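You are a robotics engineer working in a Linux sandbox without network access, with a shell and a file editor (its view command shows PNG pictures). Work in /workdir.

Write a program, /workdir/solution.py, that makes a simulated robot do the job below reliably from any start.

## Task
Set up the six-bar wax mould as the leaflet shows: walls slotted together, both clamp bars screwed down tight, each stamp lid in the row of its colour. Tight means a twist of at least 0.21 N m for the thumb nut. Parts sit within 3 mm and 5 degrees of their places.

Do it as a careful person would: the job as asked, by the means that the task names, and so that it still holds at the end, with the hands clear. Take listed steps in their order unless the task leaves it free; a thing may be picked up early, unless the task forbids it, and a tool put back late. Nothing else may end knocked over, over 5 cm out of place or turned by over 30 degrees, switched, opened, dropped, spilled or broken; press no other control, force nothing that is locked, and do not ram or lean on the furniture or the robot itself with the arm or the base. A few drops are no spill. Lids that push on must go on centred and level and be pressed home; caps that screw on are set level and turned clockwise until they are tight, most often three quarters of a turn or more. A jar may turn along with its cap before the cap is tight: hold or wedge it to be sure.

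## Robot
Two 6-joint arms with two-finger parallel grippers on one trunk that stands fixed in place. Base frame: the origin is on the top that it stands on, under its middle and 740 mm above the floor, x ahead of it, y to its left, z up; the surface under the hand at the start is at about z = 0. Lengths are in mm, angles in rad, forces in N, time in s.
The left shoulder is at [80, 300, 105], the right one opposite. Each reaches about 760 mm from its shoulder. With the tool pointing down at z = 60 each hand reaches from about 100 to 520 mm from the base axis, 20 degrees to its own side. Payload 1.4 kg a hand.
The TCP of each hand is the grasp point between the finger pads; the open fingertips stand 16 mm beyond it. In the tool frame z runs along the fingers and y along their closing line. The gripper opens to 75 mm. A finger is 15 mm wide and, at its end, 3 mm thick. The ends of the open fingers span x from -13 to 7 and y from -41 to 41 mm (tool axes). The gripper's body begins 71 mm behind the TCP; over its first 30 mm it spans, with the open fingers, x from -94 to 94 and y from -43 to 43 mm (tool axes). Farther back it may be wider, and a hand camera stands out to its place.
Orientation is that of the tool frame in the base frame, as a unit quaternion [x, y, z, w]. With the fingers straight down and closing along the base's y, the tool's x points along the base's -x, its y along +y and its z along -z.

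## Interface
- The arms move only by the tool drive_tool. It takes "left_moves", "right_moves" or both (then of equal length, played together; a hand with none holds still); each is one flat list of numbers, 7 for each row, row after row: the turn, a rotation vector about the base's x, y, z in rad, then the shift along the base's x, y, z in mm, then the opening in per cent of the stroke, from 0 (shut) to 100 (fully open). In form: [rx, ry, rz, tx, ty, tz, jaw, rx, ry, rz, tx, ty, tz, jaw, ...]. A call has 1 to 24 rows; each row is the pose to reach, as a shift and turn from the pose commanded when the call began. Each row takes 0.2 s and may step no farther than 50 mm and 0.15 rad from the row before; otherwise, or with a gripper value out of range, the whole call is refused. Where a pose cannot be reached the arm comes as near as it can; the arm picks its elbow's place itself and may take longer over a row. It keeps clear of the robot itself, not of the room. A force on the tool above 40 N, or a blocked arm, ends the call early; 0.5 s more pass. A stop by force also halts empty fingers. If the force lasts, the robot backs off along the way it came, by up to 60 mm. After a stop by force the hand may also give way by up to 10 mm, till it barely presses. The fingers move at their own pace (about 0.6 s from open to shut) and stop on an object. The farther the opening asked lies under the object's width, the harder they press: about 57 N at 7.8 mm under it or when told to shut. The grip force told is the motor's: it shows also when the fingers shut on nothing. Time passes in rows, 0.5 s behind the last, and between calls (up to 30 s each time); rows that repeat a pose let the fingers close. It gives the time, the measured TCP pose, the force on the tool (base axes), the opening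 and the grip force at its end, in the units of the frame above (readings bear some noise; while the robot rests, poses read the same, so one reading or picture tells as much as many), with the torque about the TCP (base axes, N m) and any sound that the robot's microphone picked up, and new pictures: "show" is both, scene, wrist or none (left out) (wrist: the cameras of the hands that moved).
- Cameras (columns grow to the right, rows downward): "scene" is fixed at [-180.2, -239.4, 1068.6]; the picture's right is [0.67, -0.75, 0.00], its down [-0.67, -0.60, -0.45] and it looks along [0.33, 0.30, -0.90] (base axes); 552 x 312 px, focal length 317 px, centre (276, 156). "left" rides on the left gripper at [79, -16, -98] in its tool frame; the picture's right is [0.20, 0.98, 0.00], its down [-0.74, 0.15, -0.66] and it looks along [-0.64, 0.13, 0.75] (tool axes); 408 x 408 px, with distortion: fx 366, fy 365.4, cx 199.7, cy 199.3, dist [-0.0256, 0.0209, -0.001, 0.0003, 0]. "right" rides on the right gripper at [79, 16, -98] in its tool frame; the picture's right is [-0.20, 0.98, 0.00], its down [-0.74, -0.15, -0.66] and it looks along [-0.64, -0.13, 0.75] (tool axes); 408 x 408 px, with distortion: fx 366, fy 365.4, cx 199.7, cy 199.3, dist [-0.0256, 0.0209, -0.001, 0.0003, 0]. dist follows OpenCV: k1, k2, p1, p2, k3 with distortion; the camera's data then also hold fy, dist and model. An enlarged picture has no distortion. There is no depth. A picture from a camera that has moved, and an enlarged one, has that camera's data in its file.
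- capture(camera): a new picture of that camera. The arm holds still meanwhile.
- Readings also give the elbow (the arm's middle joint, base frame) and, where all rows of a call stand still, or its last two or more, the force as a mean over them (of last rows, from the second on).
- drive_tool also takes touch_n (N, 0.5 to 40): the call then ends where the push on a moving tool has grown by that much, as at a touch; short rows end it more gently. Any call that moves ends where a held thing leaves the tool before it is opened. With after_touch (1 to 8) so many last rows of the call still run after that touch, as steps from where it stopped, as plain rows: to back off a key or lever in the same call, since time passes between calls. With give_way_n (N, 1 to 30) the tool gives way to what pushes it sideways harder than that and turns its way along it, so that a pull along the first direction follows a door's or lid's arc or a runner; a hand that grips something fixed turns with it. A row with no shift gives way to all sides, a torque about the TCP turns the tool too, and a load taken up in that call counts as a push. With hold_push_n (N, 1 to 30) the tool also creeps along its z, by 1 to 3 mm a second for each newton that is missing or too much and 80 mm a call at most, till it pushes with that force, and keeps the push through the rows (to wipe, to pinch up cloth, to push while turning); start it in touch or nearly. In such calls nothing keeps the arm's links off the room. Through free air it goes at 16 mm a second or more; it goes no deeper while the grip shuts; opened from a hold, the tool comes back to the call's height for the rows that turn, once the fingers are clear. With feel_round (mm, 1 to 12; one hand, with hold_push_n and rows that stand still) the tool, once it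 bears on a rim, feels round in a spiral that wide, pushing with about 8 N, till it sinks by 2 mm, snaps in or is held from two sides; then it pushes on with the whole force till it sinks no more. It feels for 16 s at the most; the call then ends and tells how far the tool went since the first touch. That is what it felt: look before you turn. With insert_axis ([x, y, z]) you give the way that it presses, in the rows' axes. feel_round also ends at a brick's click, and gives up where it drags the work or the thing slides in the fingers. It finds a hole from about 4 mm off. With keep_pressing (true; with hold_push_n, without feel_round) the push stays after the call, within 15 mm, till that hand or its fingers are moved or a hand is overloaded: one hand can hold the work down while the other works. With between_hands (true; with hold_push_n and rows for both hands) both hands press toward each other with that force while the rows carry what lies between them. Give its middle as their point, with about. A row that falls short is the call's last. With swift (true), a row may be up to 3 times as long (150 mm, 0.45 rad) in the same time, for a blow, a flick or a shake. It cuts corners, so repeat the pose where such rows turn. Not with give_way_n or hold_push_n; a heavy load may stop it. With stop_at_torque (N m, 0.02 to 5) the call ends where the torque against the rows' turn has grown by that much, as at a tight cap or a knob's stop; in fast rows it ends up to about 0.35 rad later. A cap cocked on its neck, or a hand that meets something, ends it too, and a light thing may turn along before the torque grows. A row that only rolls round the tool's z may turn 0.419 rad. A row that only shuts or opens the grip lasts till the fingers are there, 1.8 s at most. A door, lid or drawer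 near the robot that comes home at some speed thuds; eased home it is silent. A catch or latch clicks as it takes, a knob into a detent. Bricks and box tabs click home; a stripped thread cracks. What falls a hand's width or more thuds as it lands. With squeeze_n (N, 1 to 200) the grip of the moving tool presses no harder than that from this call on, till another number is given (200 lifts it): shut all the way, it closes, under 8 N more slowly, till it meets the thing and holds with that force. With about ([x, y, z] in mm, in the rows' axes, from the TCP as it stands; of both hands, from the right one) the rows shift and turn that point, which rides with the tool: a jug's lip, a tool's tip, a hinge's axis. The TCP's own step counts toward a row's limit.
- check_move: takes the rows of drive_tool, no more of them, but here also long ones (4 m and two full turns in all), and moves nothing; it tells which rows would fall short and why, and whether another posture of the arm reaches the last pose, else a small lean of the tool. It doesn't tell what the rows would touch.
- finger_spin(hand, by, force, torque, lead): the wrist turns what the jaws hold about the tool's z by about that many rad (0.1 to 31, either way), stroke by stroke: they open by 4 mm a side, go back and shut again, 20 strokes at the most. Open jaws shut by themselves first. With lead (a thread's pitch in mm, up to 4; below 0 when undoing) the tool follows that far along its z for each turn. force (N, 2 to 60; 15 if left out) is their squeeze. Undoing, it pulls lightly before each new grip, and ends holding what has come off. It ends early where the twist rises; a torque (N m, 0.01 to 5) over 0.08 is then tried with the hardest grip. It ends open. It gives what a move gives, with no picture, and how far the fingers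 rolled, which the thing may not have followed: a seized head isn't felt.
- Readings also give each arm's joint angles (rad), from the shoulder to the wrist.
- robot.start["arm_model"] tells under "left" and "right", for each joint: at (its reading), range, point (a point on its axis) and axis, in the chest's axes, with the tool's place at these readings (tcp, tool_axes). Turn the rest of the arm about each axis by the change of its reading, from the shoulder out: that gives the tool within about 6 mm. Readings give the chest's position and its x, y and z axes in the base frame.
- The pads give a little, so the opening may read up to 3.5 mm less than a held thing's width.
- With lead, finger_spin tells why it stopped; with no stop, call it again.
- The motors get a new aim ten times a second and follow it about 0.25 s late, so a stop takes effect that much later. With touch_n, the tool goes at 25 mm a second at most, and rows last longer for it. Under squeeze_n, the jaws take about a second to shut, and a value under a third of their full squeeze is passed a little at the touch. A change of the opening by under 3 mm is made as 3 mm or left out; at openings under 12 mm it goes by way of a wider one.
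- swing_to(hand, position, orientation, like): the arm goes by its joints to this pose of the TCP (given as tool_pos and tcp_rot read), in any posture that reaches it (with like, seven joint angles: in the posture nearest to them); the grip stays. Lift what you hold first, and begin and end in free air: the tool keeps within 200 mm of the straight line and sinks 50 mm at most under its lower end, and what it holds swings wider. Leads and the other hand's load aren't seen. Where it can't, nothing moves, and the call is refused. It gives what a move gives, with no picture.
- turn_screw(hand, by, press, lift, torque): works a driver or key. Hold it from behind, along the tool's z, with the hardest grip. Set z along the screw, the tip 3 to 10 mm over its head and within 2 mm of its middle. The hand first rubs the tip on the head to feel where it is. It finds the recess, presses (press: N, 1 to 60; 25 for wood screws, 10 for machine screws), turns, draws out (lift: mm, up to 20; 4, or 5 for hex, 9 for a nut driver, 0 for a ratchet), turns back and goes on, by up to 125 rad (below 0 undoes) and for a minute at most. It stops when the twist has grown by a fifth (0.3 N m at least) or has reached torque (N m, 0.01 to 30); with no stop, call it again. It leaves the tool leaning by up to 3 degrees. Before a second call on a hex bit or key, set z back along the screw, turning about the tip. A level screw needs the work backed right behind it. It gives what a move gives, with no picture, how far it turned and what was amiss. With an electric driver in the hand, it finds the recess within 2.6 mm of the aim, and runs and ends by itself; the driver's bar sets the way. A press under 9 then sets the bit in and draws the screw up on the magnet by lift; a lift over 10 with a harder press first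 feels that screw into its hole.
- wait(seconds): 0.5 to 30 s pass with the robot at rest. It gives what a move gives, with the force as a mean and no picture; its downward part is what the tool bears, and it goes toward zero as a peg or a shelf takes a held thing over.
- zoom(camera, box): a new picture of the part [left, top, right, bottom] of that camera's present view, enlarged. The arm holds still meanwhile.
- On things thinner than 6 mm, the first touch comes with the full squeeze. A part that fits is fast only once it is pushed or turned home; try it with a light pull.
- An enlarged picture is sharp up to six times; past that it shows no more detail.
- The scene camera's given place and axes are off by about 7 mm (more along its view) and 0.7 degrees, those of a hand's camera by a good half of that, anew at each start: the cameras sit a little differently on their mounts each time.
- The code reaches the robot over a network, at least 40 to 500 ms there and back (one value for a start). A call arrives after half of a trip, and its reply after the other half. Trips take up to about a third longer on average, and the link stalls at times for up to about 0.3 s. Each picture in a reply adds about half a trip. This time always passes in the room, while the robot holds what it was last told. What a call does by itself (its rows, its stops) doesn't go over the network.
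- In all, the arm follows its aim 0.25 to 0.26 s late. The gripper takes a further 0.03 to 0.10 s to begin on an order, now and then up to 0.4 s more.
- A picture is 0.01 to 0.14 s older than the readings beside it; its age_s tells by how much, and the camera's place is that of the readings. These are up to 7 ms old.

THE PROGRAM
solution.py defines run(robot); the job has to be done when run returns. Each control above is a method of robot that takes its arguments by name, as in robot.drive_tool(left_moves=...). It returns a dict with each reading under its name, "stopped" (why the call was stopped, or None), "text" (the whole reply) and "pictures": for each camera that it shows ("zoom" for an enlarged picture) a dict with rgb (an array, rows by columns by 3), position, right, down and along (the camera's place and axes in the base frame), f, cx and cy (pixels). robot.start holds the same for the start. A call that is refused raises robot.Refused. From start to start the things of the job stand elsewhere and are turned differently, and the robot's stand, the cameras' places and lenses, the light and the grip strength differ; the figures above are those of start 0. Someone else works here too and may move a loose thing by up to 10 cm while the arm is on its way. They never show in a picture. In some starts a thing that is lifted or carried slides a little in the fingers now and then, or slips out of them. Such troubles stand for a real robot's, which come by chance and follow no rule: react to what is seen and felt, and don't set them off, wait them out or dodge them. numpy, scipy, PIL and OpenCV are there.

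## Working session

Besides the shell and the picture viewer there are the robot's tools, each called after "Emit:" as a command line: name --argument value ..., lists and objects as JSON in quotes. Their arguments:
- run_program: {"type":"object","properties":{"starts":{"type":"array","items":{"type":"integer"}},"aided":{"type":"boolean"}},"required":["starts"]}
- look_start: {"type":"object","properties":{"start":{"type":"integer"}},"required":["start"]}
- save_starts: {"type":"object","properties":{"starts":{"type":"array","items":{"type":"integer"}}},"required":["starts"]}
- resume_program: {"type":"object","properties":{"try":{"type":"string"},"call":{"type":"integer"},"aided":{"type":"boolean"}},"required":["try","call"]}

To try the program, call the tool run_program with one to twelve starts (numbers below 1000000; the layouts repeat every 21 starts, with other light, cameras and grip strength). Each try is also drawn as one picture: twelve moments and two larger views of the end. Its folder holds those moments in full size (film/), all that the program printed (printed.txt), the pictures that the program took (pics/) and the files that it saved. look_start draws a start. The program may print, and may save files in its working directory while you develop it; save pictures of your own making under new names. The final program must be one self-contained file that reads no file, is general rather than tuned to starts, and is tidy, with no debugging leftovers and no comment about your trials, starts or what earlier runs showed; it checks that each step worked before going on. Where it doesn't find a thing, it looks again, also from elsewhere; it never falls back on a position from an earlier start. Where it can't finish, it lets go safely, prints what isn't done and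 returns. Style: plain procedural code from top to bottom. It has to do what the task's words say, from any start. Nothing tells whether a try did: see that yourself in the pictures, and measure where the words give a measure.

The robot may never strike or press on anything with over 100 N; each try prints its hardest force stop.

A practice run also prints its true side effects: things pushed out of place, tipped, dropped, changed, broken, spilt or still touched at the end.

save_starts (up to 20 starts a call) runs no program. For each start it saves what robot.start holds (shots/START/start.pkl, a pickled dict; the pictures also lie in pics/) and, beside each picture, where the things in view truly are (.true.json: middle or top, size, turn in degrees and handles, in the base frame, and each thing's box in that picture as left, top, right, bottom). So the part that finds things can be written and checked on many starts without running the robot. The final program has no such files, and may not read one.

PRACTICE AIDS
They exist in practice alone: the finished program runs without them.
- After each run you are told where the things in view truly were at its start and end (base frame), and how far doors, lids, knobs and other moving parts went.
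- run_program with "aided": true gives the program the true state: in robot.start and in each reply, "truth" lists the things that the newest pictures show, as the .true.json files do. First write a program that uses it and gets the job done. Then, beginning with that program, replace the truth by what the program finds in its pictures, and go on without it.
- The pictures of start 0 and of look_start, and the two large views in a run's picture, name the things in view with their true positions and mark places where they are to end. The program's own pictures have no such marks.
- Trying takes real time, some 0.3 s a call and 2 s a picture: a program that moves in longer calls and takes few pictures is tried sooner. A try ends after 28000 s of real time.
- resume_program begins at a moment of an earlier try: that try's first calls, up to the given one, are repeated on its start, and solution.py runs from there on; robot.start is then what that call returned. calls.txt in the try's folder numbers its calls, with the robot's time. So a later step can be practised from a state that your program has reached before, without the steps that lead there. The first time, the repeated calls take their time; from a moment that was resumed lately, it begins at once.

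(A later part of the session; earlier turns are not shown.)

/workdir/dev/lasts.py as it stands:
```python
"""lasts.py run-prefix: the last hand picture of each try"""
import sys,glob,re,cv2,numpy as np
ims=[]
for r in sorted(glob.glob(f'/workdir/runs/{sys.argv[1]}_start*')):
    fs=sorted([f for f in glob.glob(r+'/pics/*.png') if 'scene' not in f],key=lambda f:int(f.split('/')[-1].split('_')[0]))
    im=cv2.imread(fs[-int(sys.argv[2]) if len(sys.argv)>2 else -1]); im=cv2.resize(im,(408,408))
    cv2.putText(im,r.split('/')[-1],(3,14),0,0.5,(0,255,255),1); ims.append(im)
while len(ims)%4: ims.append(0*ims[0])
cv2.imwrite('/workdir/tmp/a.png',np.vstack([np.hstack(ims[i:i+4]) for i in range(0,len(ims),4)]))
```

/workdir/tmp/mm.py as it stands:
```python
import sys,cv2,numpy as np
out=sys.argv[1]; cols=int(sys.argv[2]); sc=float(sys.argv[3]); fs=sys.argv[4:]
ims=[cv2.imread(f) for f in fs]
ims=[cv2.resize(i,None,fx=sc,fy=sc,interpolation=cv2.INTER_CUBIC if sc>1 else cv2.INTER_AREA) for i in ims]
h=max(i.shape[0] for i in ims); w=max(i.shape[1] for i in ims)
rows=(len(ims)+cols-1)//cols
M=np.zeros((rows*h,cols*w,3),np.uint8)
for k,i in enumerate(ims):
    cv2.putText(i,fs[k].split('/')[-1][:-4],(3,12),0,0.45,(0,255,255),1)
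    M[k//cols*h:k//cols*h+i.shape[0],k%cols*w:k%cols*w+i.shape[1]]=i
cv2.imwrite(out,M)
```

View /workdir/tmp/a.png

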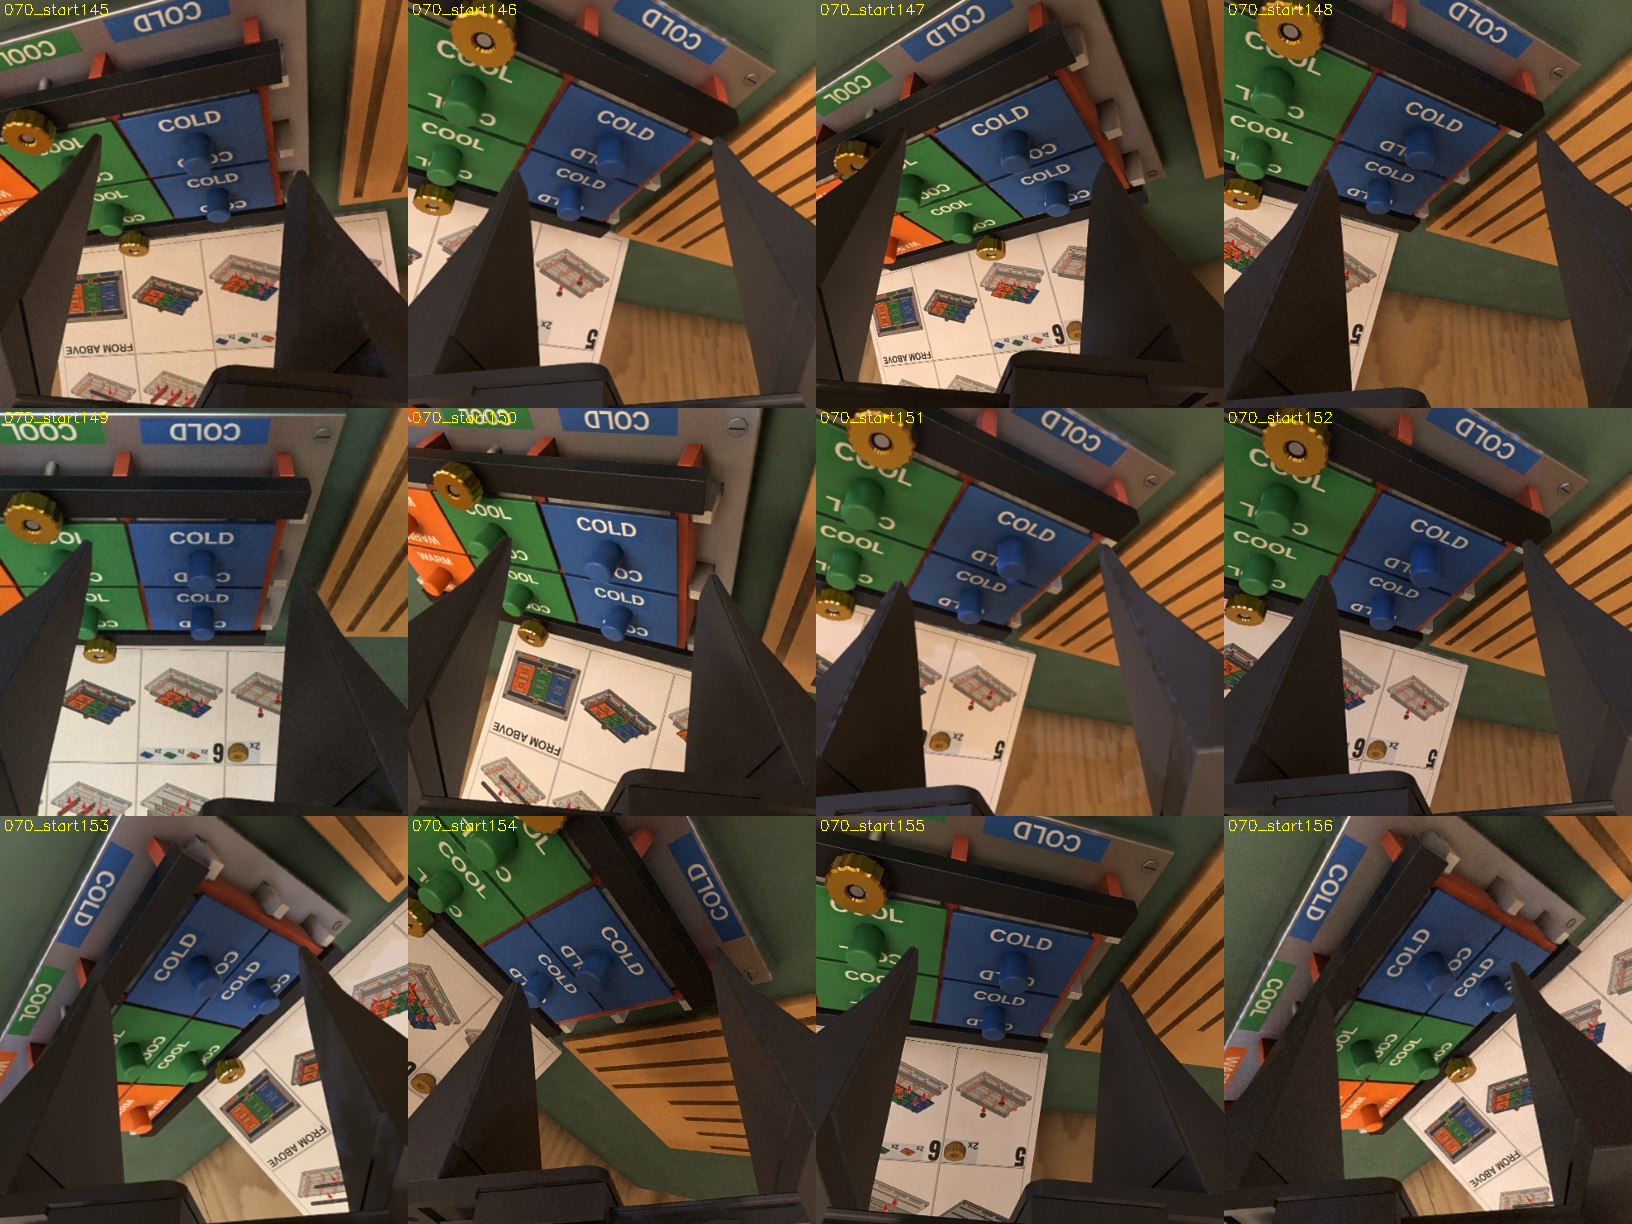

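```bash
cd /workdir && fs=$(ls runs/070_start156/pics/*.png | grep -v scene | sort -V | tail -48 | awk 'NR%4==0'); python3 tmp/mm.py tmp/a.png 4 0.8 $fs
```

```text
(no output)
```

View /workdir/tmp/a.png

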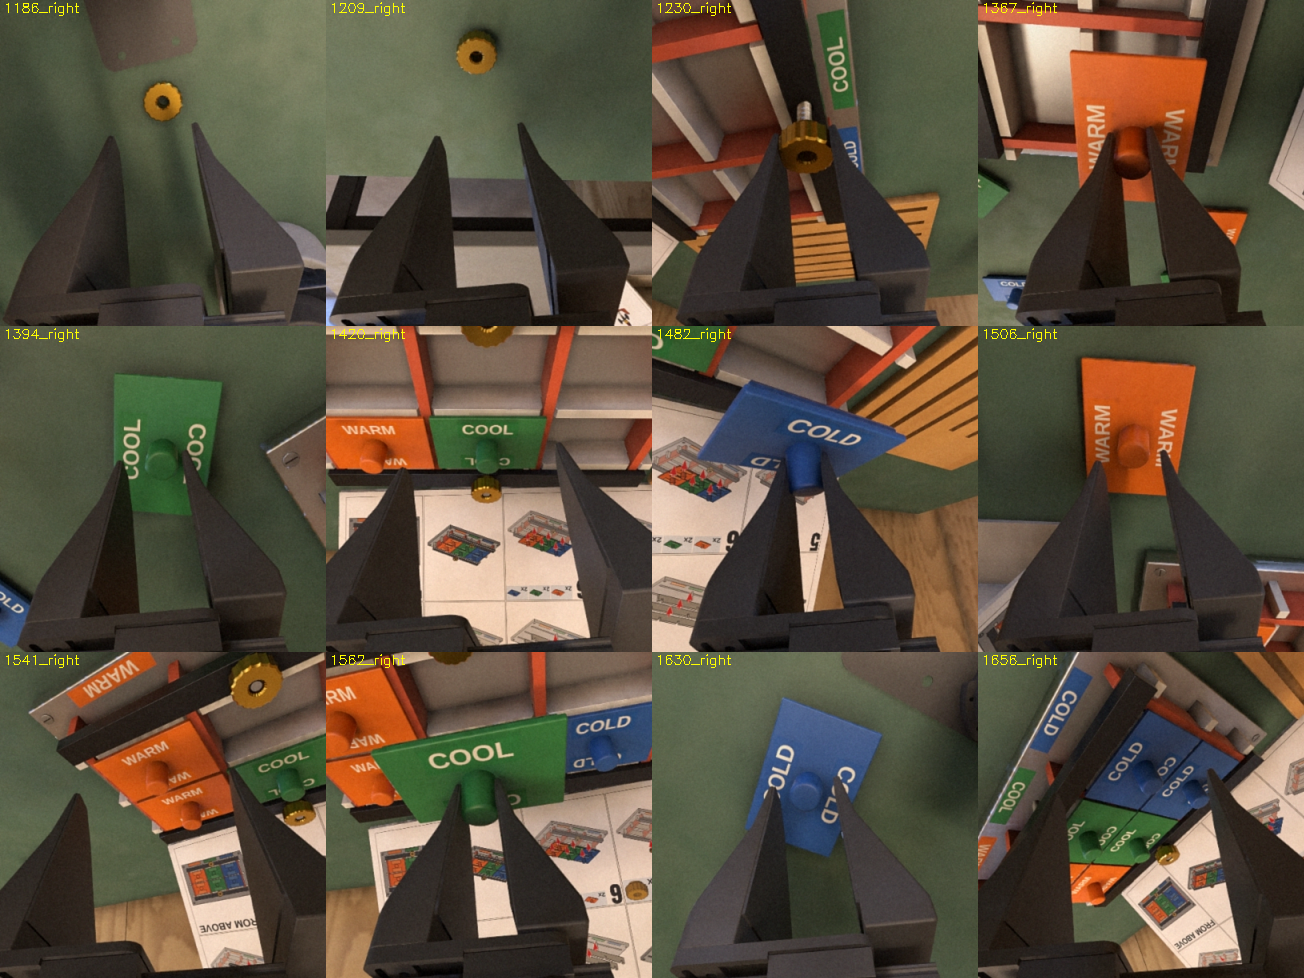

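Emit:
run_program --starts '[157,158,159,160,161,162,163,164,165,169,174,177]'

```text
start 157: the program ran to its end; ended at 2160 s after 1082 calls; force stops 0; side effects: none; picture: runs/071_start157/film.png
truly, at the start (base frame, mm): long mould wall middle [376.0, 412.0, 21.0], turned 0.0 degrees; long mould wall middle [376.0, 448.0, 21.0], turned 0.0 degrees; long mould wall middle [376.0, 484.0, 21.0], turned 0.0 degrees; short mould wall middle [376.0, 520.0, 18.0], turned 0.0 degrees; short mould wall middle [376.0, 556.0, 18.0], turned 0.0 degrees; short mould wall middle [266.0, 676.0, 14.0], turned -170.0 degrees; short mould wall middle [376.0, 628.0, 18.0], turned 0.0 degrees; clamp bar middle [184.0, 205.0, 6.0], turned -102.0 degrees; clamp bar middle [258.0, 216.0, 6.0], turned -91.0 degrees; stamp lid middle [396.0, -46.0, 16.0], turned -94.0 degrees; stamp lid middle [313.0, -191.0, 16.0], turned -103.0 degrees; stamp lid middle [673.0, -166.0, 16.0], turned -63.0 degrees; stamp lid middle [280.0, -50.0, 16.0], turned -58.0 degrees; stamp lid middle [524.0, -147.0, 16.0], turned 76.0 degrees; stamp lid middle [412.0, -304.0, 16.0], turned -150.0 degrees; thumb nut middle [189.0, -38.0, 9.0], turned -159.0 degrees
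truly, at the end (base frame, mm): long mould wall middle [464.0, 200.0, 27.0], turned 90.0 degrees; long mould wall middle [401.0, 200.0, 27.0], turned -90.0 degrees; long mould wall middle [338.0, 200.0, 27.0], turned -90.0 degrees; short mould wall middle [402.0, 65.0, 30.0], turned 0.0 degrees; short mould wall middle [402.0, 155.0, 30.0], turned 0.0 degrees; short mould wall middle [402.0, 245.0, 30.0], turned -180.0 degrees; short mould wall middle [402.0, 335.0, 30.0], turned 0.0 degrees; clamp bar middle [323.0, 199.0, 44.0], turned -90.0 degrees; clamp bar middle [479.0, 199.0, 44.0], turned 90.0 degrees; stamp lid middle [433.0, 290.0, 54.0], turned 90.0 degrees; stamp lid middle [370.0, 290.0, 54.0], turned -90.0 degrees; stamp lid middle [370.0, 200.0, 54.0], turned 91.0 degrees; stamp lid middle [433.0, 200.0, 54.0], turned -90.0 degrees; stamp lid middle [370.0, 110.0, 54.0], turned 90.0 degrees; stamp lid middle [433.0, 110.0, 54.0], turned -90.0 degrees; thumb nut middle [479.0, 200.0, 59.0], turned -125.0 degrees
The mould is set up.

start 158: the program ran to its end; ended at 1891 s after 1525 calls; force stops 0; side effects: none; picture: runs/071_start158/film.png
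truly, at the start (base frame, mm): long mould wall middle [376.0, 212.0, 21.0], turned 0.0 degrees; long mould wall middle [376.0, 248.0, 21.0], turned 0.0 degrees; long mould wall middle [376.0, 284.0, 21.0], turned 0.0 degrees; short mould wall middle [346.0, 503.0, 14.0], turned -144.0 degrees; short mould wall middle [376.0, 356.0, 18.0], turned 0.0 degrees; short mould wall middle [376.0, 392.0, 18.0], turned 0.0 degrees; short mould wall middle [376.0, 428.0, 18.0], turned 0.0 degrees; clamp bar middle [109.0, 67.0, 6.0], turned -98.0 degrees; clamp bar middle [221.0, -10.0, 6.0], turned -103.0 degrees; stamp lid middle [498.0, -257.0, 16.0], turned -98.0 degrees; stamp lid middle [244.0, -432.0, 16.0], turned 156.0 degrees; stamp lid middle [486.0, -500.0, 16.0], turned -20.0 degrees; stamp lid middle [254.0, -243.0, 16.0], turned 14.0 degrees; stamp lid middle [407.0, -236.0, 16.0], turned -82.0 degrees; stamp lid middle [368.0, -369.0, 16.0], turned -42.0 degrees; thumb nut middle [116.0, -184.0, 9.0], turned 134.0 degrees
truly, at the end (base frame, mm): long mould wall middle [464.0, 0.0, 27.0], turned -90.0 degrees; long mould wall middle [338.0, 0.0, 27.0], turned -90.0 degrees; long mould wall middle [401.0, 0.0, 27.0], turned -90.0 degrees; short mould wall middle [401.0, 135.0, 30.0], turned 180.0 degrees; short mould wall middle [401.0, -45.0, 30.0], turned 0.0 degrees; short mould wall middle [400.0, 45.0, 30.0], turned 0.0 degrees; short mould wall middle [401.0, -135.0, 30.0], turned 0.0 degrees; clamp bar middle [323.0, -1.0, 44.0], turned -90.0 degrees; clamp bar middle [479.0, 0.0, 44.0], turned -90.0 degrees; stamp lid middle [432.0, 90.0, 54.0], turned -90.0 degrees; stamp lid middle [369.0, 91.0, 54.0], turned 90.0 degrees; stamp lid middle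 [369.0, 1.0, 54.0], turned -90.0 degrees; stamp lid middle [432.0, 1.0, 54.0], turned -90.0 degrees; stamp lid middle [433.0, -90.0, 54.0], turned -90.0 degrees; stamp lid middle [369.0, -90.0, 54.0], turned -90.0 degrees; thumb nut middle [323.0, 0.0, 58.0], turned 156.0 degrees
The mould is set up.

start 159: the program ran to its end; ended at 2420 s after 1481 calls; force stops 0; side effects: none; picture: runs/071_start159/film.png
truly, at the start (base frame, mm): long mould wall middle [376.0, 212.0, 21.0], turned 0.0 degrees; long mould wall middle [376.0, 248.0, 21.0], turned 0.0 degrees; long mould wall middle [376.0, 284.0, 21.0], turned 0.0 degrees; short mould wall middle [376.0, 320.0, 18.0], turned 0.0 degrees; short mould wall middle [376.0, 356.0, 18.0], turned 0.0 degrees; short mould wall middle [330.0, 518.0, 14.0], turned -29.0 degrees; short mould wall middle [376.0, 428.0, 18.0], turned 0.0 degrees; clamp bar middle [169.0, 25.0, 6.0], turned -90.0 degrees; clamp bar middle [231.0, 8.0, 6.0], turned -100.0 degrees; stamp lid middle [483.0, -283.0, 16.0], turned -101.0 degrees; stamp lid middle [314.0, -395.0, 16.0], turned 179.0 degrees; stamp lid middle [165.0, -404.0, 16.0], turned -16.0 degrees; stamp lid middle [281.0, -271.0, 16.0], turned -81.0 degrees; stamp lid middle [386.0, -284.0, 16.0], turned -85.0 degrees; stamp lid middle [582.0, -448.0, 16.0], turned 118.0 degrees; thumb nut middle [338.0, -506.0, 9.0], turned 119.0 degrees
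truly, at the end (base frame, mm): long mould wall middle [464.0, 0.0, 27.0], turned -90.0 degrees; long mould wall middle [338.0, 0.0, 27.0], turned -90.0 degrees; long mould wall middle [401.0, 0.0, 27.0], turned -90.0 degrees; short mould wall middle [401.0, -45.0, 30.0], turned 0.0 degrees; short mould wall middle [401.0, 44.0, 30.0], turned 0.0 degrees; short mould wall middle [401.0, 135.0, 30.0], turned 0.0 degrees; short mould wall middle [401.0, -135.0, 30.0], turned 0.0 degrees; clamp bar middle [323.0, 0.0, 44.0], turned -90.0 degrees; clamp bar middle [479.0, 0.0, 44.0], turned -91.0 degrees; stamp lid middle [432.0, 90.0, 54.0], turned -90.0 degrees; stamp lid middle [369.0, 90.0, 54.0], turned -90.0 degrees; stamp lid middle [370.0, 0.0, 54.0], turned -90.0 degrees; stamp lid middle [432.0, -1.0, 54.0], turned 90.0 degrees; stamp lid middle [432.0, -90.0, 54.0], turned 90.0 degrees; stamp lid middle [369.0, -91.0, 54.0], turned 90.0 degrees; thumb nut middle [479.0, 0.0, 59.0], turned -162.0 degrees
The mould is set up.

start 160: the program ran to its end; ended at 2080 s after 2082 calls; force stops 0; side effects: none; picture: runs/071_start160/film.png
truly, at the start (base frame, mm): long mould wall middle [326.0, 362.0, 21.0], turned 0.0 degrees; long mould wall middle [326.0, 398.0, 21.0], turned 0.0 degrees; long mould wall middle [326.0, 434.0, 21.0], turned 0.0 degrees; short mould wall middle [326.0, 470.0, 18.0], turned 0.0 degrees; short mould wall middle [326.0, 506.0, 18.0], turned 0.0 degrees; short mould wall middle [326.0, 542.0, 18.0], turned 0.0 degrees; short mould wall middle [170.0, 633.0, 14.0], turned -143.0 degrees; clamp bar middle [148.0, 162.0, 6.0], turned -86.0 degrees; clamp bar middle [205.0, 172.0, 6.0], turned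 -90.0 degrees; stamp lid middle [458.0, -129.0, 16.0], turned 146.0 degrees; stamp lid middle [37.0, -125.0, 16.0], turned 135.0 degrees; stamp lid middle [333.0, -358.0, 16.0], turned -166.0 degrees; stamp lid middle [336.0, -100.0, 16.0], turned 179.0 degrees; stamp lid middle [199.0, -122.0, 16.0], turned -151.0 degrees; stamp lid middle [467.0, -300.0, 16.0], turned 15.0 degrees; thumb nut middle [130.0, -25.0, 9.0], turned -113.0 degrees
truly, at the end (base frame, mm): long mould wall middle [414.0, 150.0, 27.0], turned -90.0 degrees; long mould wall middle [351.0, 150.0, 27.0], turned -90.0 degrees; long mould wall middle [288.0, 150.0, 27.0], turned -90.0 degrees; short mould wall middle [352.0, 15.0, 30.0], turned 0.0 degrees; short mould wall middle [351.0, 105.0, 30.0], turned 0.0 degrees; short mould wall middle [352.0, 285.0, 30.0], turned 0.0 degrees; short mould wall middle [351.0, 195.0, 30.0], turned 180.0 degrees; clamp bar middle [273.0, 150.0, 44.0], turned 89.0 degrees; clamp bar middle [429.0, 151.0, 44.0], turned 90.0 degrees; stamp lid middle [320.0, 240.0, 54.0], turned 90.0 degrees; stamp lid middle [383.0, 240.0, 54.0], turned -90.0 degrees; stamp lid middle [319.0, 149.0, 54.0], turned -90.0 degrees; stamp lid middle [383.0, 150.0, 54.0], turned -90.0 degrees; stamp lid middle [383.0, 60.0, 54.0], turned 90.0 degrees; stamp lid middle [320.0, 59.0, 54.0], turned 90.0 degrees; thumb nut middle [273.0, 150.0, 58.0], turned -98.0 degrees
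The mould is set up.

start 161: the program ran to its end; ended at 2147 s after 1390 calls; force stops 0; side effects: none; picture: runs/071_start161/film.png
truly, at the start (base frame, mm): long mould wall middle [376.0, 212.0, 21.0], turned 0.0 degrees; long mould wall middle [376.0, 248.0, 21.0], turned 0.0 degrees; long mould wall middle [376.0, 284.0, 21.0], turned 0.0 degrees; short mould wall middle [376.0, 320.0, 18.0], turned 0.0 degrees; short mould wall middle [376.0, 356.0, 18.0], turned 0.0 degrees; short mould wall middle [376.0, 392.0, 18.0], turned 0.0 degrees; short mould wall middle [291.0, 487.0, 14.0], turned 173.0 degrees; clamp bar middle [178.0, 141.0, 6.0], turned 95.0 degrees; clamp bar middle [261.0, -6.0, 6.0], turned -90.0 degrees; stamp lid middle [476.0, -250.0, 16.0], turned -95.0 degrees; stamp lid middle [156.0, -64.0, 16.0], turned 161.0 degrees; stamp lid middle [380.0, -244.0, 16.0], turned -88.0 degrees; stamp lid middle [389.0, -409.0, 16.0], turned -35.0 degrees; stamp lid middle [277.0, -247.0, 16.0], turned -94.0 degrees; stamp lid middle [545.0, -364.0, 16.0], turned -90.0 degrees; thumb nut middle [76.0, 40.0, 9.0], turned -178.0 degrees
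truly, at the end (base frame, mm): long mould wall middle [464.0, 0.0, 27.0], turned -90.0 degrees; long mould wall middle [338.0, 0.0, 27.0], turned -90.0 degrees; long mould wall middle [401.0, 0.0, 27.0], turned -90.0 degrees; short mould wall middle [401.0, -45.0, 30.0], turned 0.0 degrees; short mould wall middle [401.0, 45.0, 30.0], turned 0.0 degrees; short mould wall middle [401.0, 135.0, 30.0], turned 0.0 degrees; short mould wall middle [401.0, -135.0, 30.0], turned 180.0 degrees; clamp bar middle [323.0, 1.0, 44.0], turned 90.0 degrees; clamp bar middle [479.0, -1.0, 44.0], turned -90.0 degrees; stamp lid middle [369.0, 91.0, 54.0], turned 90.0 degrees; stamp lid middle [432.0, 91.0, 54.0], turned -90.0 degrees; stamp lid middle [432.0, 1.0, 54.0], turned 90.0 degrees; stamp lid middle [369.0, 0.0, 54.0], turned -90.0 degrees; stamp lid middle [432.0, -89.0, 54.0], turned -90.0 degrees; stamp lid middle [369.0, -91.0, 54.0], turned 90.0 degrees; thumb nut middle [323.0, 0.0, 59.0], turned -50.0 degrees
The mould is set up.

start 162: the program ran to its end; ended at 2032 s after 1177 calls; force stops 0; side effects: none; picture: runs/071_start162/film.png
truly, at the start (base frame, mm): long mould wall middle [376.0, 412.0, 21.0], turned 0.0 degrees; long mould wall middle [376.0, 448.0, 21.0], turned 0.0 degrees; long mould wall middle [376.0, 484.0, 21.0], turned 0.0 degrees; short mould wall middle [376.0, 520.0, 18.0], turned 0.0 degrees; short mould wall middle [376.0, 556.0, 18.0], turned 0.0 degrees; short mould wall middle [305.0, 681.0, 14.0], turned 10.0 degrees; short mould wall middle [376.0, 628.0, 18.0], turned 0.0 degrees; clamp bar middle [189.0, 199.0, 6.0], turned -93.0 degrees; clamp bar middle [250.0, 231.0, 6.0], turned -86.0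 degrees; stamp lid middle [495.0, -83.0, 16.0], turned -72.0 degrees; stamp lid middle [125.0, -156.0, 16.0], turned -67.0 degrees; stamp lid middle [322.0, -208.0, 16.0], turned -16.0 degrees; stamp lid middle [297.0, -49.0, 16.0], turned -85.0 degrees; stamp lid middle [391.0, -76.0, 16.0], turned -96.0 degrees; stamp lid middle [534.0, -216.0, 16.0], turned -47.0 degrees; thumb nut middle [228.0, 15.0, 9.0], turned -102.0 degrees
truly, at the end (base frame, mm): long mould wall middle [464.0, 200.0, 27.0], turned 90.0 degrees; long mould wall middle [401.0, 200.0, 27.0], turned -90.0 degrees; long mould wall middle [338.0, 200.0, 27.0], turned -90.0 degrees; short mould wall middle [401.0, 156.0, 30.0], turned 0.0 degrees; short mould wall middle [401.0, 246.0, 30.0], turned 0.0 degrees; short mould wall middle [401.0, 65.0, 30.0], turned 0.0 degrees; short mould wall middle [401.0, 335.0, 30.0], turned 0.0 degrees; clamp bar middle [323.0, 200.0, 44.0], turned -90.0 degrees; clamp bar middle [479.0, 201.0, 44.0], turned 90.0 degrees; stamp lid middle [370.0, 290.0, 54.0], turned -90.0 degrees; stamp lid middle [433.0, 290.0, 54.0], turned 90.0 degrees; stamp lid middle [369.0, 201.0, 54.0], turned 90.0 degrees; stamp lid middle [433.0, 201.0, 54.0], turned -90.0 degrees; stamp lid middle [433.0, 110.0, 54.0], turned -90.0 degrees; stamp lid middle [369.0, 110.0, 54.0], turned -90.0 degrees; thumb nut middle [479.0, 200.0, 59.0], turned -27.0 degrees
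The mould is set up.

start 163: the program ran to its end; ended at 2729 s after 1566 calls; force stops 0; side effects: none; picture: runs/071_start163/film.png
truly, at the start (base frame, mm): long mould wall middle [376.0, 212.0, 21.0], turned 0.0 degrees; long mould wall middle [376.0, 248.0, 21.0], turned 0.0 degrees; long mould wall middle [376.0, 284.0, 21.0], turned 0.0 degrees; short mould wall middle [376.0, 320.0, 18.0], turned 0.0 degrees; short mould wall middle [376.0, 356.0, 18.0], turned 0.0 degrees; short mould wall middle [376.0, 392.0, 18.0], turned 0.0 degrees; short mould wall middle [303.0, 477.0, 14.0], turned 0.0 degrees; clamp bar middle [204.0, 20.0, 6.0], turned -105.0 degrees; clamp bar middle [130.0, -180.0, 6.0], turned 177.0 degrees; stamp lid middle [640.0, -332.0, 16.0], turned 50.0 degrees; stamp lid middle [181.0, -368.0, 16.0], turned -168.0 degrees; stamp lid middle [399.0, -349.0, 16.0], turned -87.0 degrees; stamp lid middle [267.0, -256.0, 16.0], turned -162.0 degrees; stamp lid middle [429.0, -229.0, 16.0], turned 61.0 degrees; stamp lid middle [410.0, -496.0, 16.0], turned 8.0 degrees; thumb nut middle [309.0, -345.0, 9.0], turned 154.0 degrees
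truly, at the end (base frame, mm): long mould wall middle [464.0, 0.0, 27.0], turned -90.0 degrees; long mould wall middle [338.0, 0.0, 27.0], turned -90.0 degrees; long mould wall middle [401.0, 0.0, 27.0], turned -90.0 degrees; short mould wall middle [402.0, -45.0, 30.0], turned 0.0 degrees; short mould wall middle [402.0, 45.0, 30.0], turned 0.0 degrees; short mould wall middle [402.0, 135.0, 30.0], turned 0.0 degrees; short mould wall middle [402.0, -135.0, 30.0], turned 0.0 degrees; clamp bar middle [479.0, 0.0, 44.0], turned -90.0 degrees; clamp bar middle [323.0, 0.0, 44.0], turned -90.0 degrees; stamp lid middle [433.0, 90.0, 54.0], turned 90.0 degrees; stamp lid middle [369.0, 90.0, 54.0], turned 90.0 degrees; stamp lid middle [369.0, 0.0, 54.0], turned -90.0 degrees; stamp lid middle [433.0, 1.0, 54.0], turned 90.0 degrees; stamp lid middle [433.0, -89.0, 54.0], turned 90.0 degrees; stamp lid middle [370.0, -90.0, 54.0], turned -90.0 degrees; thumb nut middle [479.0, 0.0, 59.0], turned 149.0 degrees
The mould is set up.

start 164: the program ran to its end; ended at 2312 s after 1518 calls; force stops 0; side effects: none; picture: runs/071_start164/film.png
truly, at the start (base frame, mm): long mould wall middle [276.0, 212.0, 21.0], turned 0.0 degrees; long mould wall middle [276.0, 248.0, 21.0], turned 0.0 degrees; long mould wall middle [276.0, 284.0, 21.0], turned 0.0 degrees; short mould wall middle [276.0, 320.0, 18.0], turned 0.0 degrees; short mould wall middle [276.0, 356.0, 18.0], turned 0.0 degrees; short mould wall middle [276.0, 392.0, 18.0], turned 0.0 degrees; short mould wall middle [212.0, 485.0, 14.0], turned 21.0 degrees; clamp bar middle [87.0, -3.0, 6.0], turned -83.0 degrees; clamp bar middle [156.0, 19.0, 6.0], turned -87.0 degrees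; stamp lid middle [398.0, -229.0, 16.0], turned -91.0 degrees; stamp lid middle [366.0, -356.0, 16.0], turned -167.0 degrees; stamp lid middle [219.0, -411.0, 16.0], turned -161.0 degrees; stamp lid middle [320.0, -229.0, 16.0], turned -86.0 degrees; stamp lid middle [540.0, -401.0, 16.0], turned 68.0 degrees; thumb nut middle [202.0, -304.0, 9.0], turned 25.0 degrees; leaflet middle [550.0, -35.0, 133.0], turned -88.0 degrees
truly, at the end (base frame, mm): long mould wall middle [301.0, 0.0, 27.0], turned -90.0 degrees; long mould wall middle [238.0, 0.0, 27.0], turned -90.0 degrees; long mould wall middle [364.0, 0.0, 27.0], turned -90.0 degrees; short mould wall middle [301.0, -44.0, 30.0], turned 0.0 degrees; short mould wall middle [301.0, 46.0, 30.0], turned 0.0 degrees; short mould wall middle [301.0, -134.0, 30.0], turned 180.0 degrees; clamp bar middle [223.0, 0.0, 44.0], turned -90.0 degrees; clamp bar middle [379.0, 1.0, 44.0], turned -91.0 degrees; stamp lid middle [332.0, 91.0, 54.0], turned 90.0 degrees; stamp lid middle [269.0, 90.0, 54.0], turned -90.0 degrees; stamp lid middle [269.0, 1.0, 54.0], turned -90.0 degrees; stamp lid middle [332.0, 0.0, 54.0], turned -90.0 degrees; stamp lid middle [332.0, -89.0, 54.0], turned -90.0 degrees; stamp lid middle [269.0, -90.0, 54.0], turned -90.0 degrees; thumb nut middle [223.0, 0.0, 59.0], turned -27.0 degrees; thumb nut middle [379.0, 0.0, 59.0], turned 13.0 degrees
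The mould is set up.

start 165: the program ran to its end; ended at 2185 s after 1352 calls; force stops 0; side effects: none; picture: runs/071_start165/film.png
truly, at the start (base frame, mm): long mould wall middle [376.0, 512.0, 21.0], turned 0.0 degrees; long mould wall middle [376.0, 548.0, 21.0], turned 0.0 degrees; long mould wall middle [376.0, 584.0, 21.0], turned 0.0 degrees; short mould wall middle [376.0, 620.0, 18.0], turned 0.0 degrees; short mould wall middle [464.0, 842.0, 14.0], turned 131.0 degrees; short mould wall middle [376.0, 692.0, 18.0], turned 0.0 degrees; short mould wall middle [376.0, 728.0, 18.0], turned 0.0 degrees; clamp bar middle [126.0, 467.0, 6.0], turned -175.0 degrees; clamp bar middle [254.0, 237.0, 6.0], turned 95.0 degrees; stamp lid middle [511.0, -16.0, 16.0], turned 6.0 degrees; stamp lid middle [231.0, -161.0, 16.0], turned -156.0 degrees; stamp lid middle [353.0, -154.0, 16.0], turned -73.0 degrees; stamp lid middle [230.0, -13.0, 16.0], turned -38.0 degrees; stamp lid middle [134.0, 126.0, 16.0], turned -109.0 degrees; stamp lid middle [644.0, -59.0, 16.0], turned 139.0 degrees; thumb nut middle [339.0, 25.0, 9.0], turned 130.0 degrees
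truly, at the end (base frame, mm): long mould wall middle [464.0, 300.0, 27.0], turned -90.0 degrees; long mould wall middle [401.0, 300.0, 27.0], turned -90.0 degrees; long mould wall middle [338.0, 300.0, 27.0], turned -90.0 degrees; short mould wall middle [402.0, 165.0, 30.0], turned 0.0 degrees; short mould wall middle [402.0, 434.0, 30.0], turned 180.0 degrees; short mould wall middle [402.0, 255.0, 30.0], turned 0.0 degrees; short mould wall middle [402.0, 345.0, 30.0], turned 0.0 degrees; clamp bar middle [323.0, 300.0, 44.0], turned 90.0 degrees; clamp bar middle [479.0, 301.0, 44.0], turned 90.0 degrees; stamp lid middle [369.0, 389.0, 54.0], turned 90.0 degrees; stamp lid middle [433.0, 389.0, 54.0], turned -90.0 degrees; stamp lid middle [370.0, 300.0, 54.0], turned -90.0 degrees; stamp lid middle [433.0, 300.0, 54.0], turned -90.0 degrees; stamp lid middle [432.0, 211.0, 54.0], turned 90.0 degrees; stamp lid middle [370.0, 210.0, 54.0], turned -90.0 degrees; thumb nut middle [479.0, 300.0, 58.0], turned 124.0 degrees
The mould is set up.

start 169: the program ran to its end; ended at 1964 s after 1472 calls; force stops 0; side effects: none; picture: runs/071_start169/film.png
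truly, at the start (base frame, mm): long mould wall middle [376.0, 212.0, 21.0], turned 0.0 degrees; long mould wall middle [376.0, 248.0, 21.0], turned 0.0 degrees; long mould wall middle [376.0, 284.0, 21.0], turned 0.0 degrees; short mould wall middle [376.0, 320.0, 18.0], turned 0.0 degrees; short mould wall middle [376.0, 356.0, 18.0], turned 0.0 degrees; short mould wall middle [376.0, 428.0, 18.0], turned 0.0 degrees; clamp bar middle [113.0, 40.0, 6.0], turned 97.0 degrees; clamp bar middle [225.0, 31.0, 6.0], turned -88.0 degrees; stamp lid middle [485.0, -266.0, 16.0], turned -89.0 degrees; stamp lid middle [441.0, -428.0, 16.0], turned 63.0 degrees; stamp lid middle [221.0, -476.0, 16.0], turned 85.0 degrees; stamp lid middle [175.0, -173.0, 16.0], turned -11.0 degrees; stamp lid middle [405.0, -294.0, 16.0], turned -95.0 degrees; stamp lid middle [582.0, -349.0, 16.0], turned 72.0 degrees; thumb nut middle [230.0, -260.0, 9.0], turned -27.0 degrees; thumb nut middle [35.0, -116.0, 9.0], turned -76.0 degrees
truly, at the end (base frame, mm): long mould wall middle [464.0, 0.0, 27.0], turned -90.0 degrees; long mould wall middle [338.0, 0.0, 27.0], turned -90.0 degrees; long mould wall middle [401.0, 0.0, 27.0], turned -90.0 degrees; short mould wall middle [402.0, 46.0, 30.0], turned 0.0 degrees; short mould wall middle [402.0, 136.0, 30.0], turned 0.0 degrees; short mould wall middle [402.0, -44.0, 30.0], turned -180.0 degrees; short mould wall middle [402.0, -134.0, 30.0], turned 0.0 degrees; clamp bar middle [323.0, 1.0, 44.0], turned 90.0 degrees; clamp bar middle [479.0, 1.0, 44.0], turned -90.0 degrees; stamp lid middle [370.0, 91.0, 54.0], turned -91.0 degrees; stamp lid middle [433.0, 90.0, 54.0], turned 90.0 degrees; stamp lid middle [369.0, 0.0,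 54.0], turned 90.0 degrees; stamp lid middle [433.0, 0.0, 54.0], turned -90.0 degrees; stamp lid middle [433.0, -90.0, 54.0], turned -90.0 degrees; stamp lid middle [370.0, -89.0, 54.0], turned 90.0 degrees; thumb nut middle [479.0, 0.0, 59.0], turned -63.0 degrees
The mould is set up.

start 174: the program ran to its end; ended at 2577 s after 1790 calls; force stops 0; side effects: none; picture: runs/071_start174/film.png
truly, at the start (base frame, mm): long mould wall middle [376.0, 212.0, 21.0], turned 0.0 degrees; long mould wall middle [376.0, 248.0, 21.0], turned 0.0 degrees; long mould wall middle [376.0, 284.0, 21.0], turned 0.0 degrees; short mould wall middle [376.0, 320.0, 18.0], turned 0.0 degrees; short mould wall middle [347.0, 509.0, 14.0], turned -138.0 degrees; short mould wall middle [376.0, 392.0, 18.0], turned 0.0 degrees; short mould wall middle [376.0, 428.0, 18.0], turned 0.0 degrees; clamp bar middle [165.0, 72.0, 6.0], turned -91.0 degrees; clamp bar middle [228.0, 6.0, 6.0], turned -90.0 degrees; stamp lid middle [466.0, -245.0, 16.0], turned -1.0 degrees; stamp lid middle [283.0, -368.0, 16.0], turned 67.0 degrees; stamp lid middle [384.0, -402.0, 16.0], turned -93.0 degrees; stamp lid middle [356.0, -240.0, 16.0], turned 86.0 degrees; stamp lid middle [129.0, -172.0, 16.0], turned -5.0 degrees; stamp lid middle [667.0, -392.0, 16.0], turned 141.0 degrees; thumb nut middle [224.0, -252.0, 9.0], turned 108.0 degrees
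truly, at the end (base frame, mm): long mould wall middle [338.0, 0.0, 27.0], turned -90.0 degrees; long mould wall middle [464.0, 0.0, 27.0], turned -90.0 degrees; long mould wall middle [401.0, 0.0, 27.0], turned -90.0 degrees; short mould wall middle [401.0, 135.0, 30.0], turned 180.0 degrees; short mould wall middle [401.0, 45.0, 30.0], turned 0.0 degrees; short mould wall middle [402.0, -135.0, 30.0], turned 0.0 degrees; clamp bar middle [479.0, -1.0, 44.0], turned -90.0 degrees; clamp bar middle [323.0, -1.0, 44.0], turned -89.0 degrees; stamp lid middle [433.0, 90.0, 54.0], turned 90.0 degrees; stamp lid middle [370.0, 90.0, 54.0], turned -90.0 degrees; stamp lid middle [369.0, 0.0, 54.0], turned -90.0 degrees; stamp lid middle [432.0, 0.0, 54.0], turned 90.0 degrees; stamp lid middle [433.0, -90.0, 54.0], turned 90.0 degrees; stamp lid middle [370.0, -90.0, 54.0], turned -90.0 degrees; thumb nut middle [479.0, 0.0, 58.0], turned 38.0 degrees; thumb nut middle [323.0, 0.0, 58.0], turned 29.0 degrees
The mould is set up.

start 177: the program ran to its end; ended at 2386 s after 1569 calls; force stops 0; side effects: none; picture: runs/071_start177/film.png
truly, at the start (base frame, mm): long mould wall middle [376.0, 212.0, 21.0], turned 0.0 degrees; long mould wall middle [376.0, 248.0, 21.0], turned 0.0 degrees; long mould wall middle [376.0, 284.0, 21.0], turned 0.0 degrees; short mould wall middle [376.0, 320.0, 18.0], turned 0.0 degrees; short mould wall middle [147.0, 155.0, 14.0], turned 73.0 degrees; short mould wall middle [376.0, 392.0, 18.0], turned 0.0 degrees; short mould wall middle [376.0, 428.0, 18.0], turned 0.0 degrees; clamp bar middle [215.0, 22.0, 6.0], turned -90.0 degrees; clamp bar middle [262.0, 8.0, 6.0], turned -91.0 degrees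; stamp lid middle [283.0, -416.0, 16.0], turned -177.0 degrees; stamp lid middle [162.0, -383.0, 16.0], turned -173.0 degrees; stamp lid middle [520.0, -389.0, 16.0], turned -75.0 degrees; stamp lid middle [257.0, -214.0, 16.0], turned -41.0 degrees; stamp lid middle [379.0, -235.0, 16.0], turned -88.0 degrees; stamp lid middle [529.0, -273.0, 16.0], turned 91.0 degrees; thumb nut middle [58.0, -173.0, 9.0], turned -145.0 degrees
truly, at the end (base frame, mm): long mould wall middle [464.0, 0.0, 27.0], turned -90.0 degrees; short mould wall middle [401.0, -44.0, 30.0], turned 0.0 degrees; short mould wall middle [400.0, -135.0, 30.0], turned 0.0 degrees; short mould wall middle [401.0, 45.0, 30.0], turned 0.0 degrees; short mould wall middle [401.0, 136.0, 30.0], turned 0.0 degrees; clamp bar middle [324.0, 0.0, 44.0], turned -90.0 degrees; clamp bar middle [479.0, 1.0, 44.0], turned -90.0 degrees; stamp lid middle [432.0, 90.0, 54.0], turned -90.0 degrees; stamp lid middle [370.0, 91.0, 54.0], turned 90.0 degrees; stamp lid middle [370.0, 0.0, 54.0], turned -90.0 degrees; stamp lid middle [432.0, 0.0, 54.0], turned -90.0 degrees; stamp lid middle [432.0, -90.0, 54.0], turned 90.0 degrees; stamp lid middle [369.0, -90.0, 54.0], turned -90.0 degrees; thumb nut middle [479.0, 0.0, 59.0], turned 32.0 degrees
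The mould is set up.
```

```bash
cd /workdir && python3 dev/lasts.py 071 && grep -n "def " src/l_place.py && sed -n '/^def screw/,/^def put_lid/p;/^def tighten/,/^$/p' src/l_place.py | head -120
```

```text
5:def line_up(job, arm, T, allowed):
22:def shaken(T, force, shift, turn, count):
29:def sunk(arm, goal):
35:def put_long_wall(job, arm, goal):
41:    def dipped(short, across, height, roll, pitch):
69:def put_short_wall(job, arm, goal):
88:def dab(job, arm, top, spot, lift=3):
95:def feel_in(job, arm, goal, rim, play):
125:def put_bar(job, arm, goal):
145:def twist_of(arm):
151:def take_again(job, arm, T):
165:def put_nut(job, arm, goal):
177:    def nut_at(degrees):
206:def put_lid(job, arm, goal):
```

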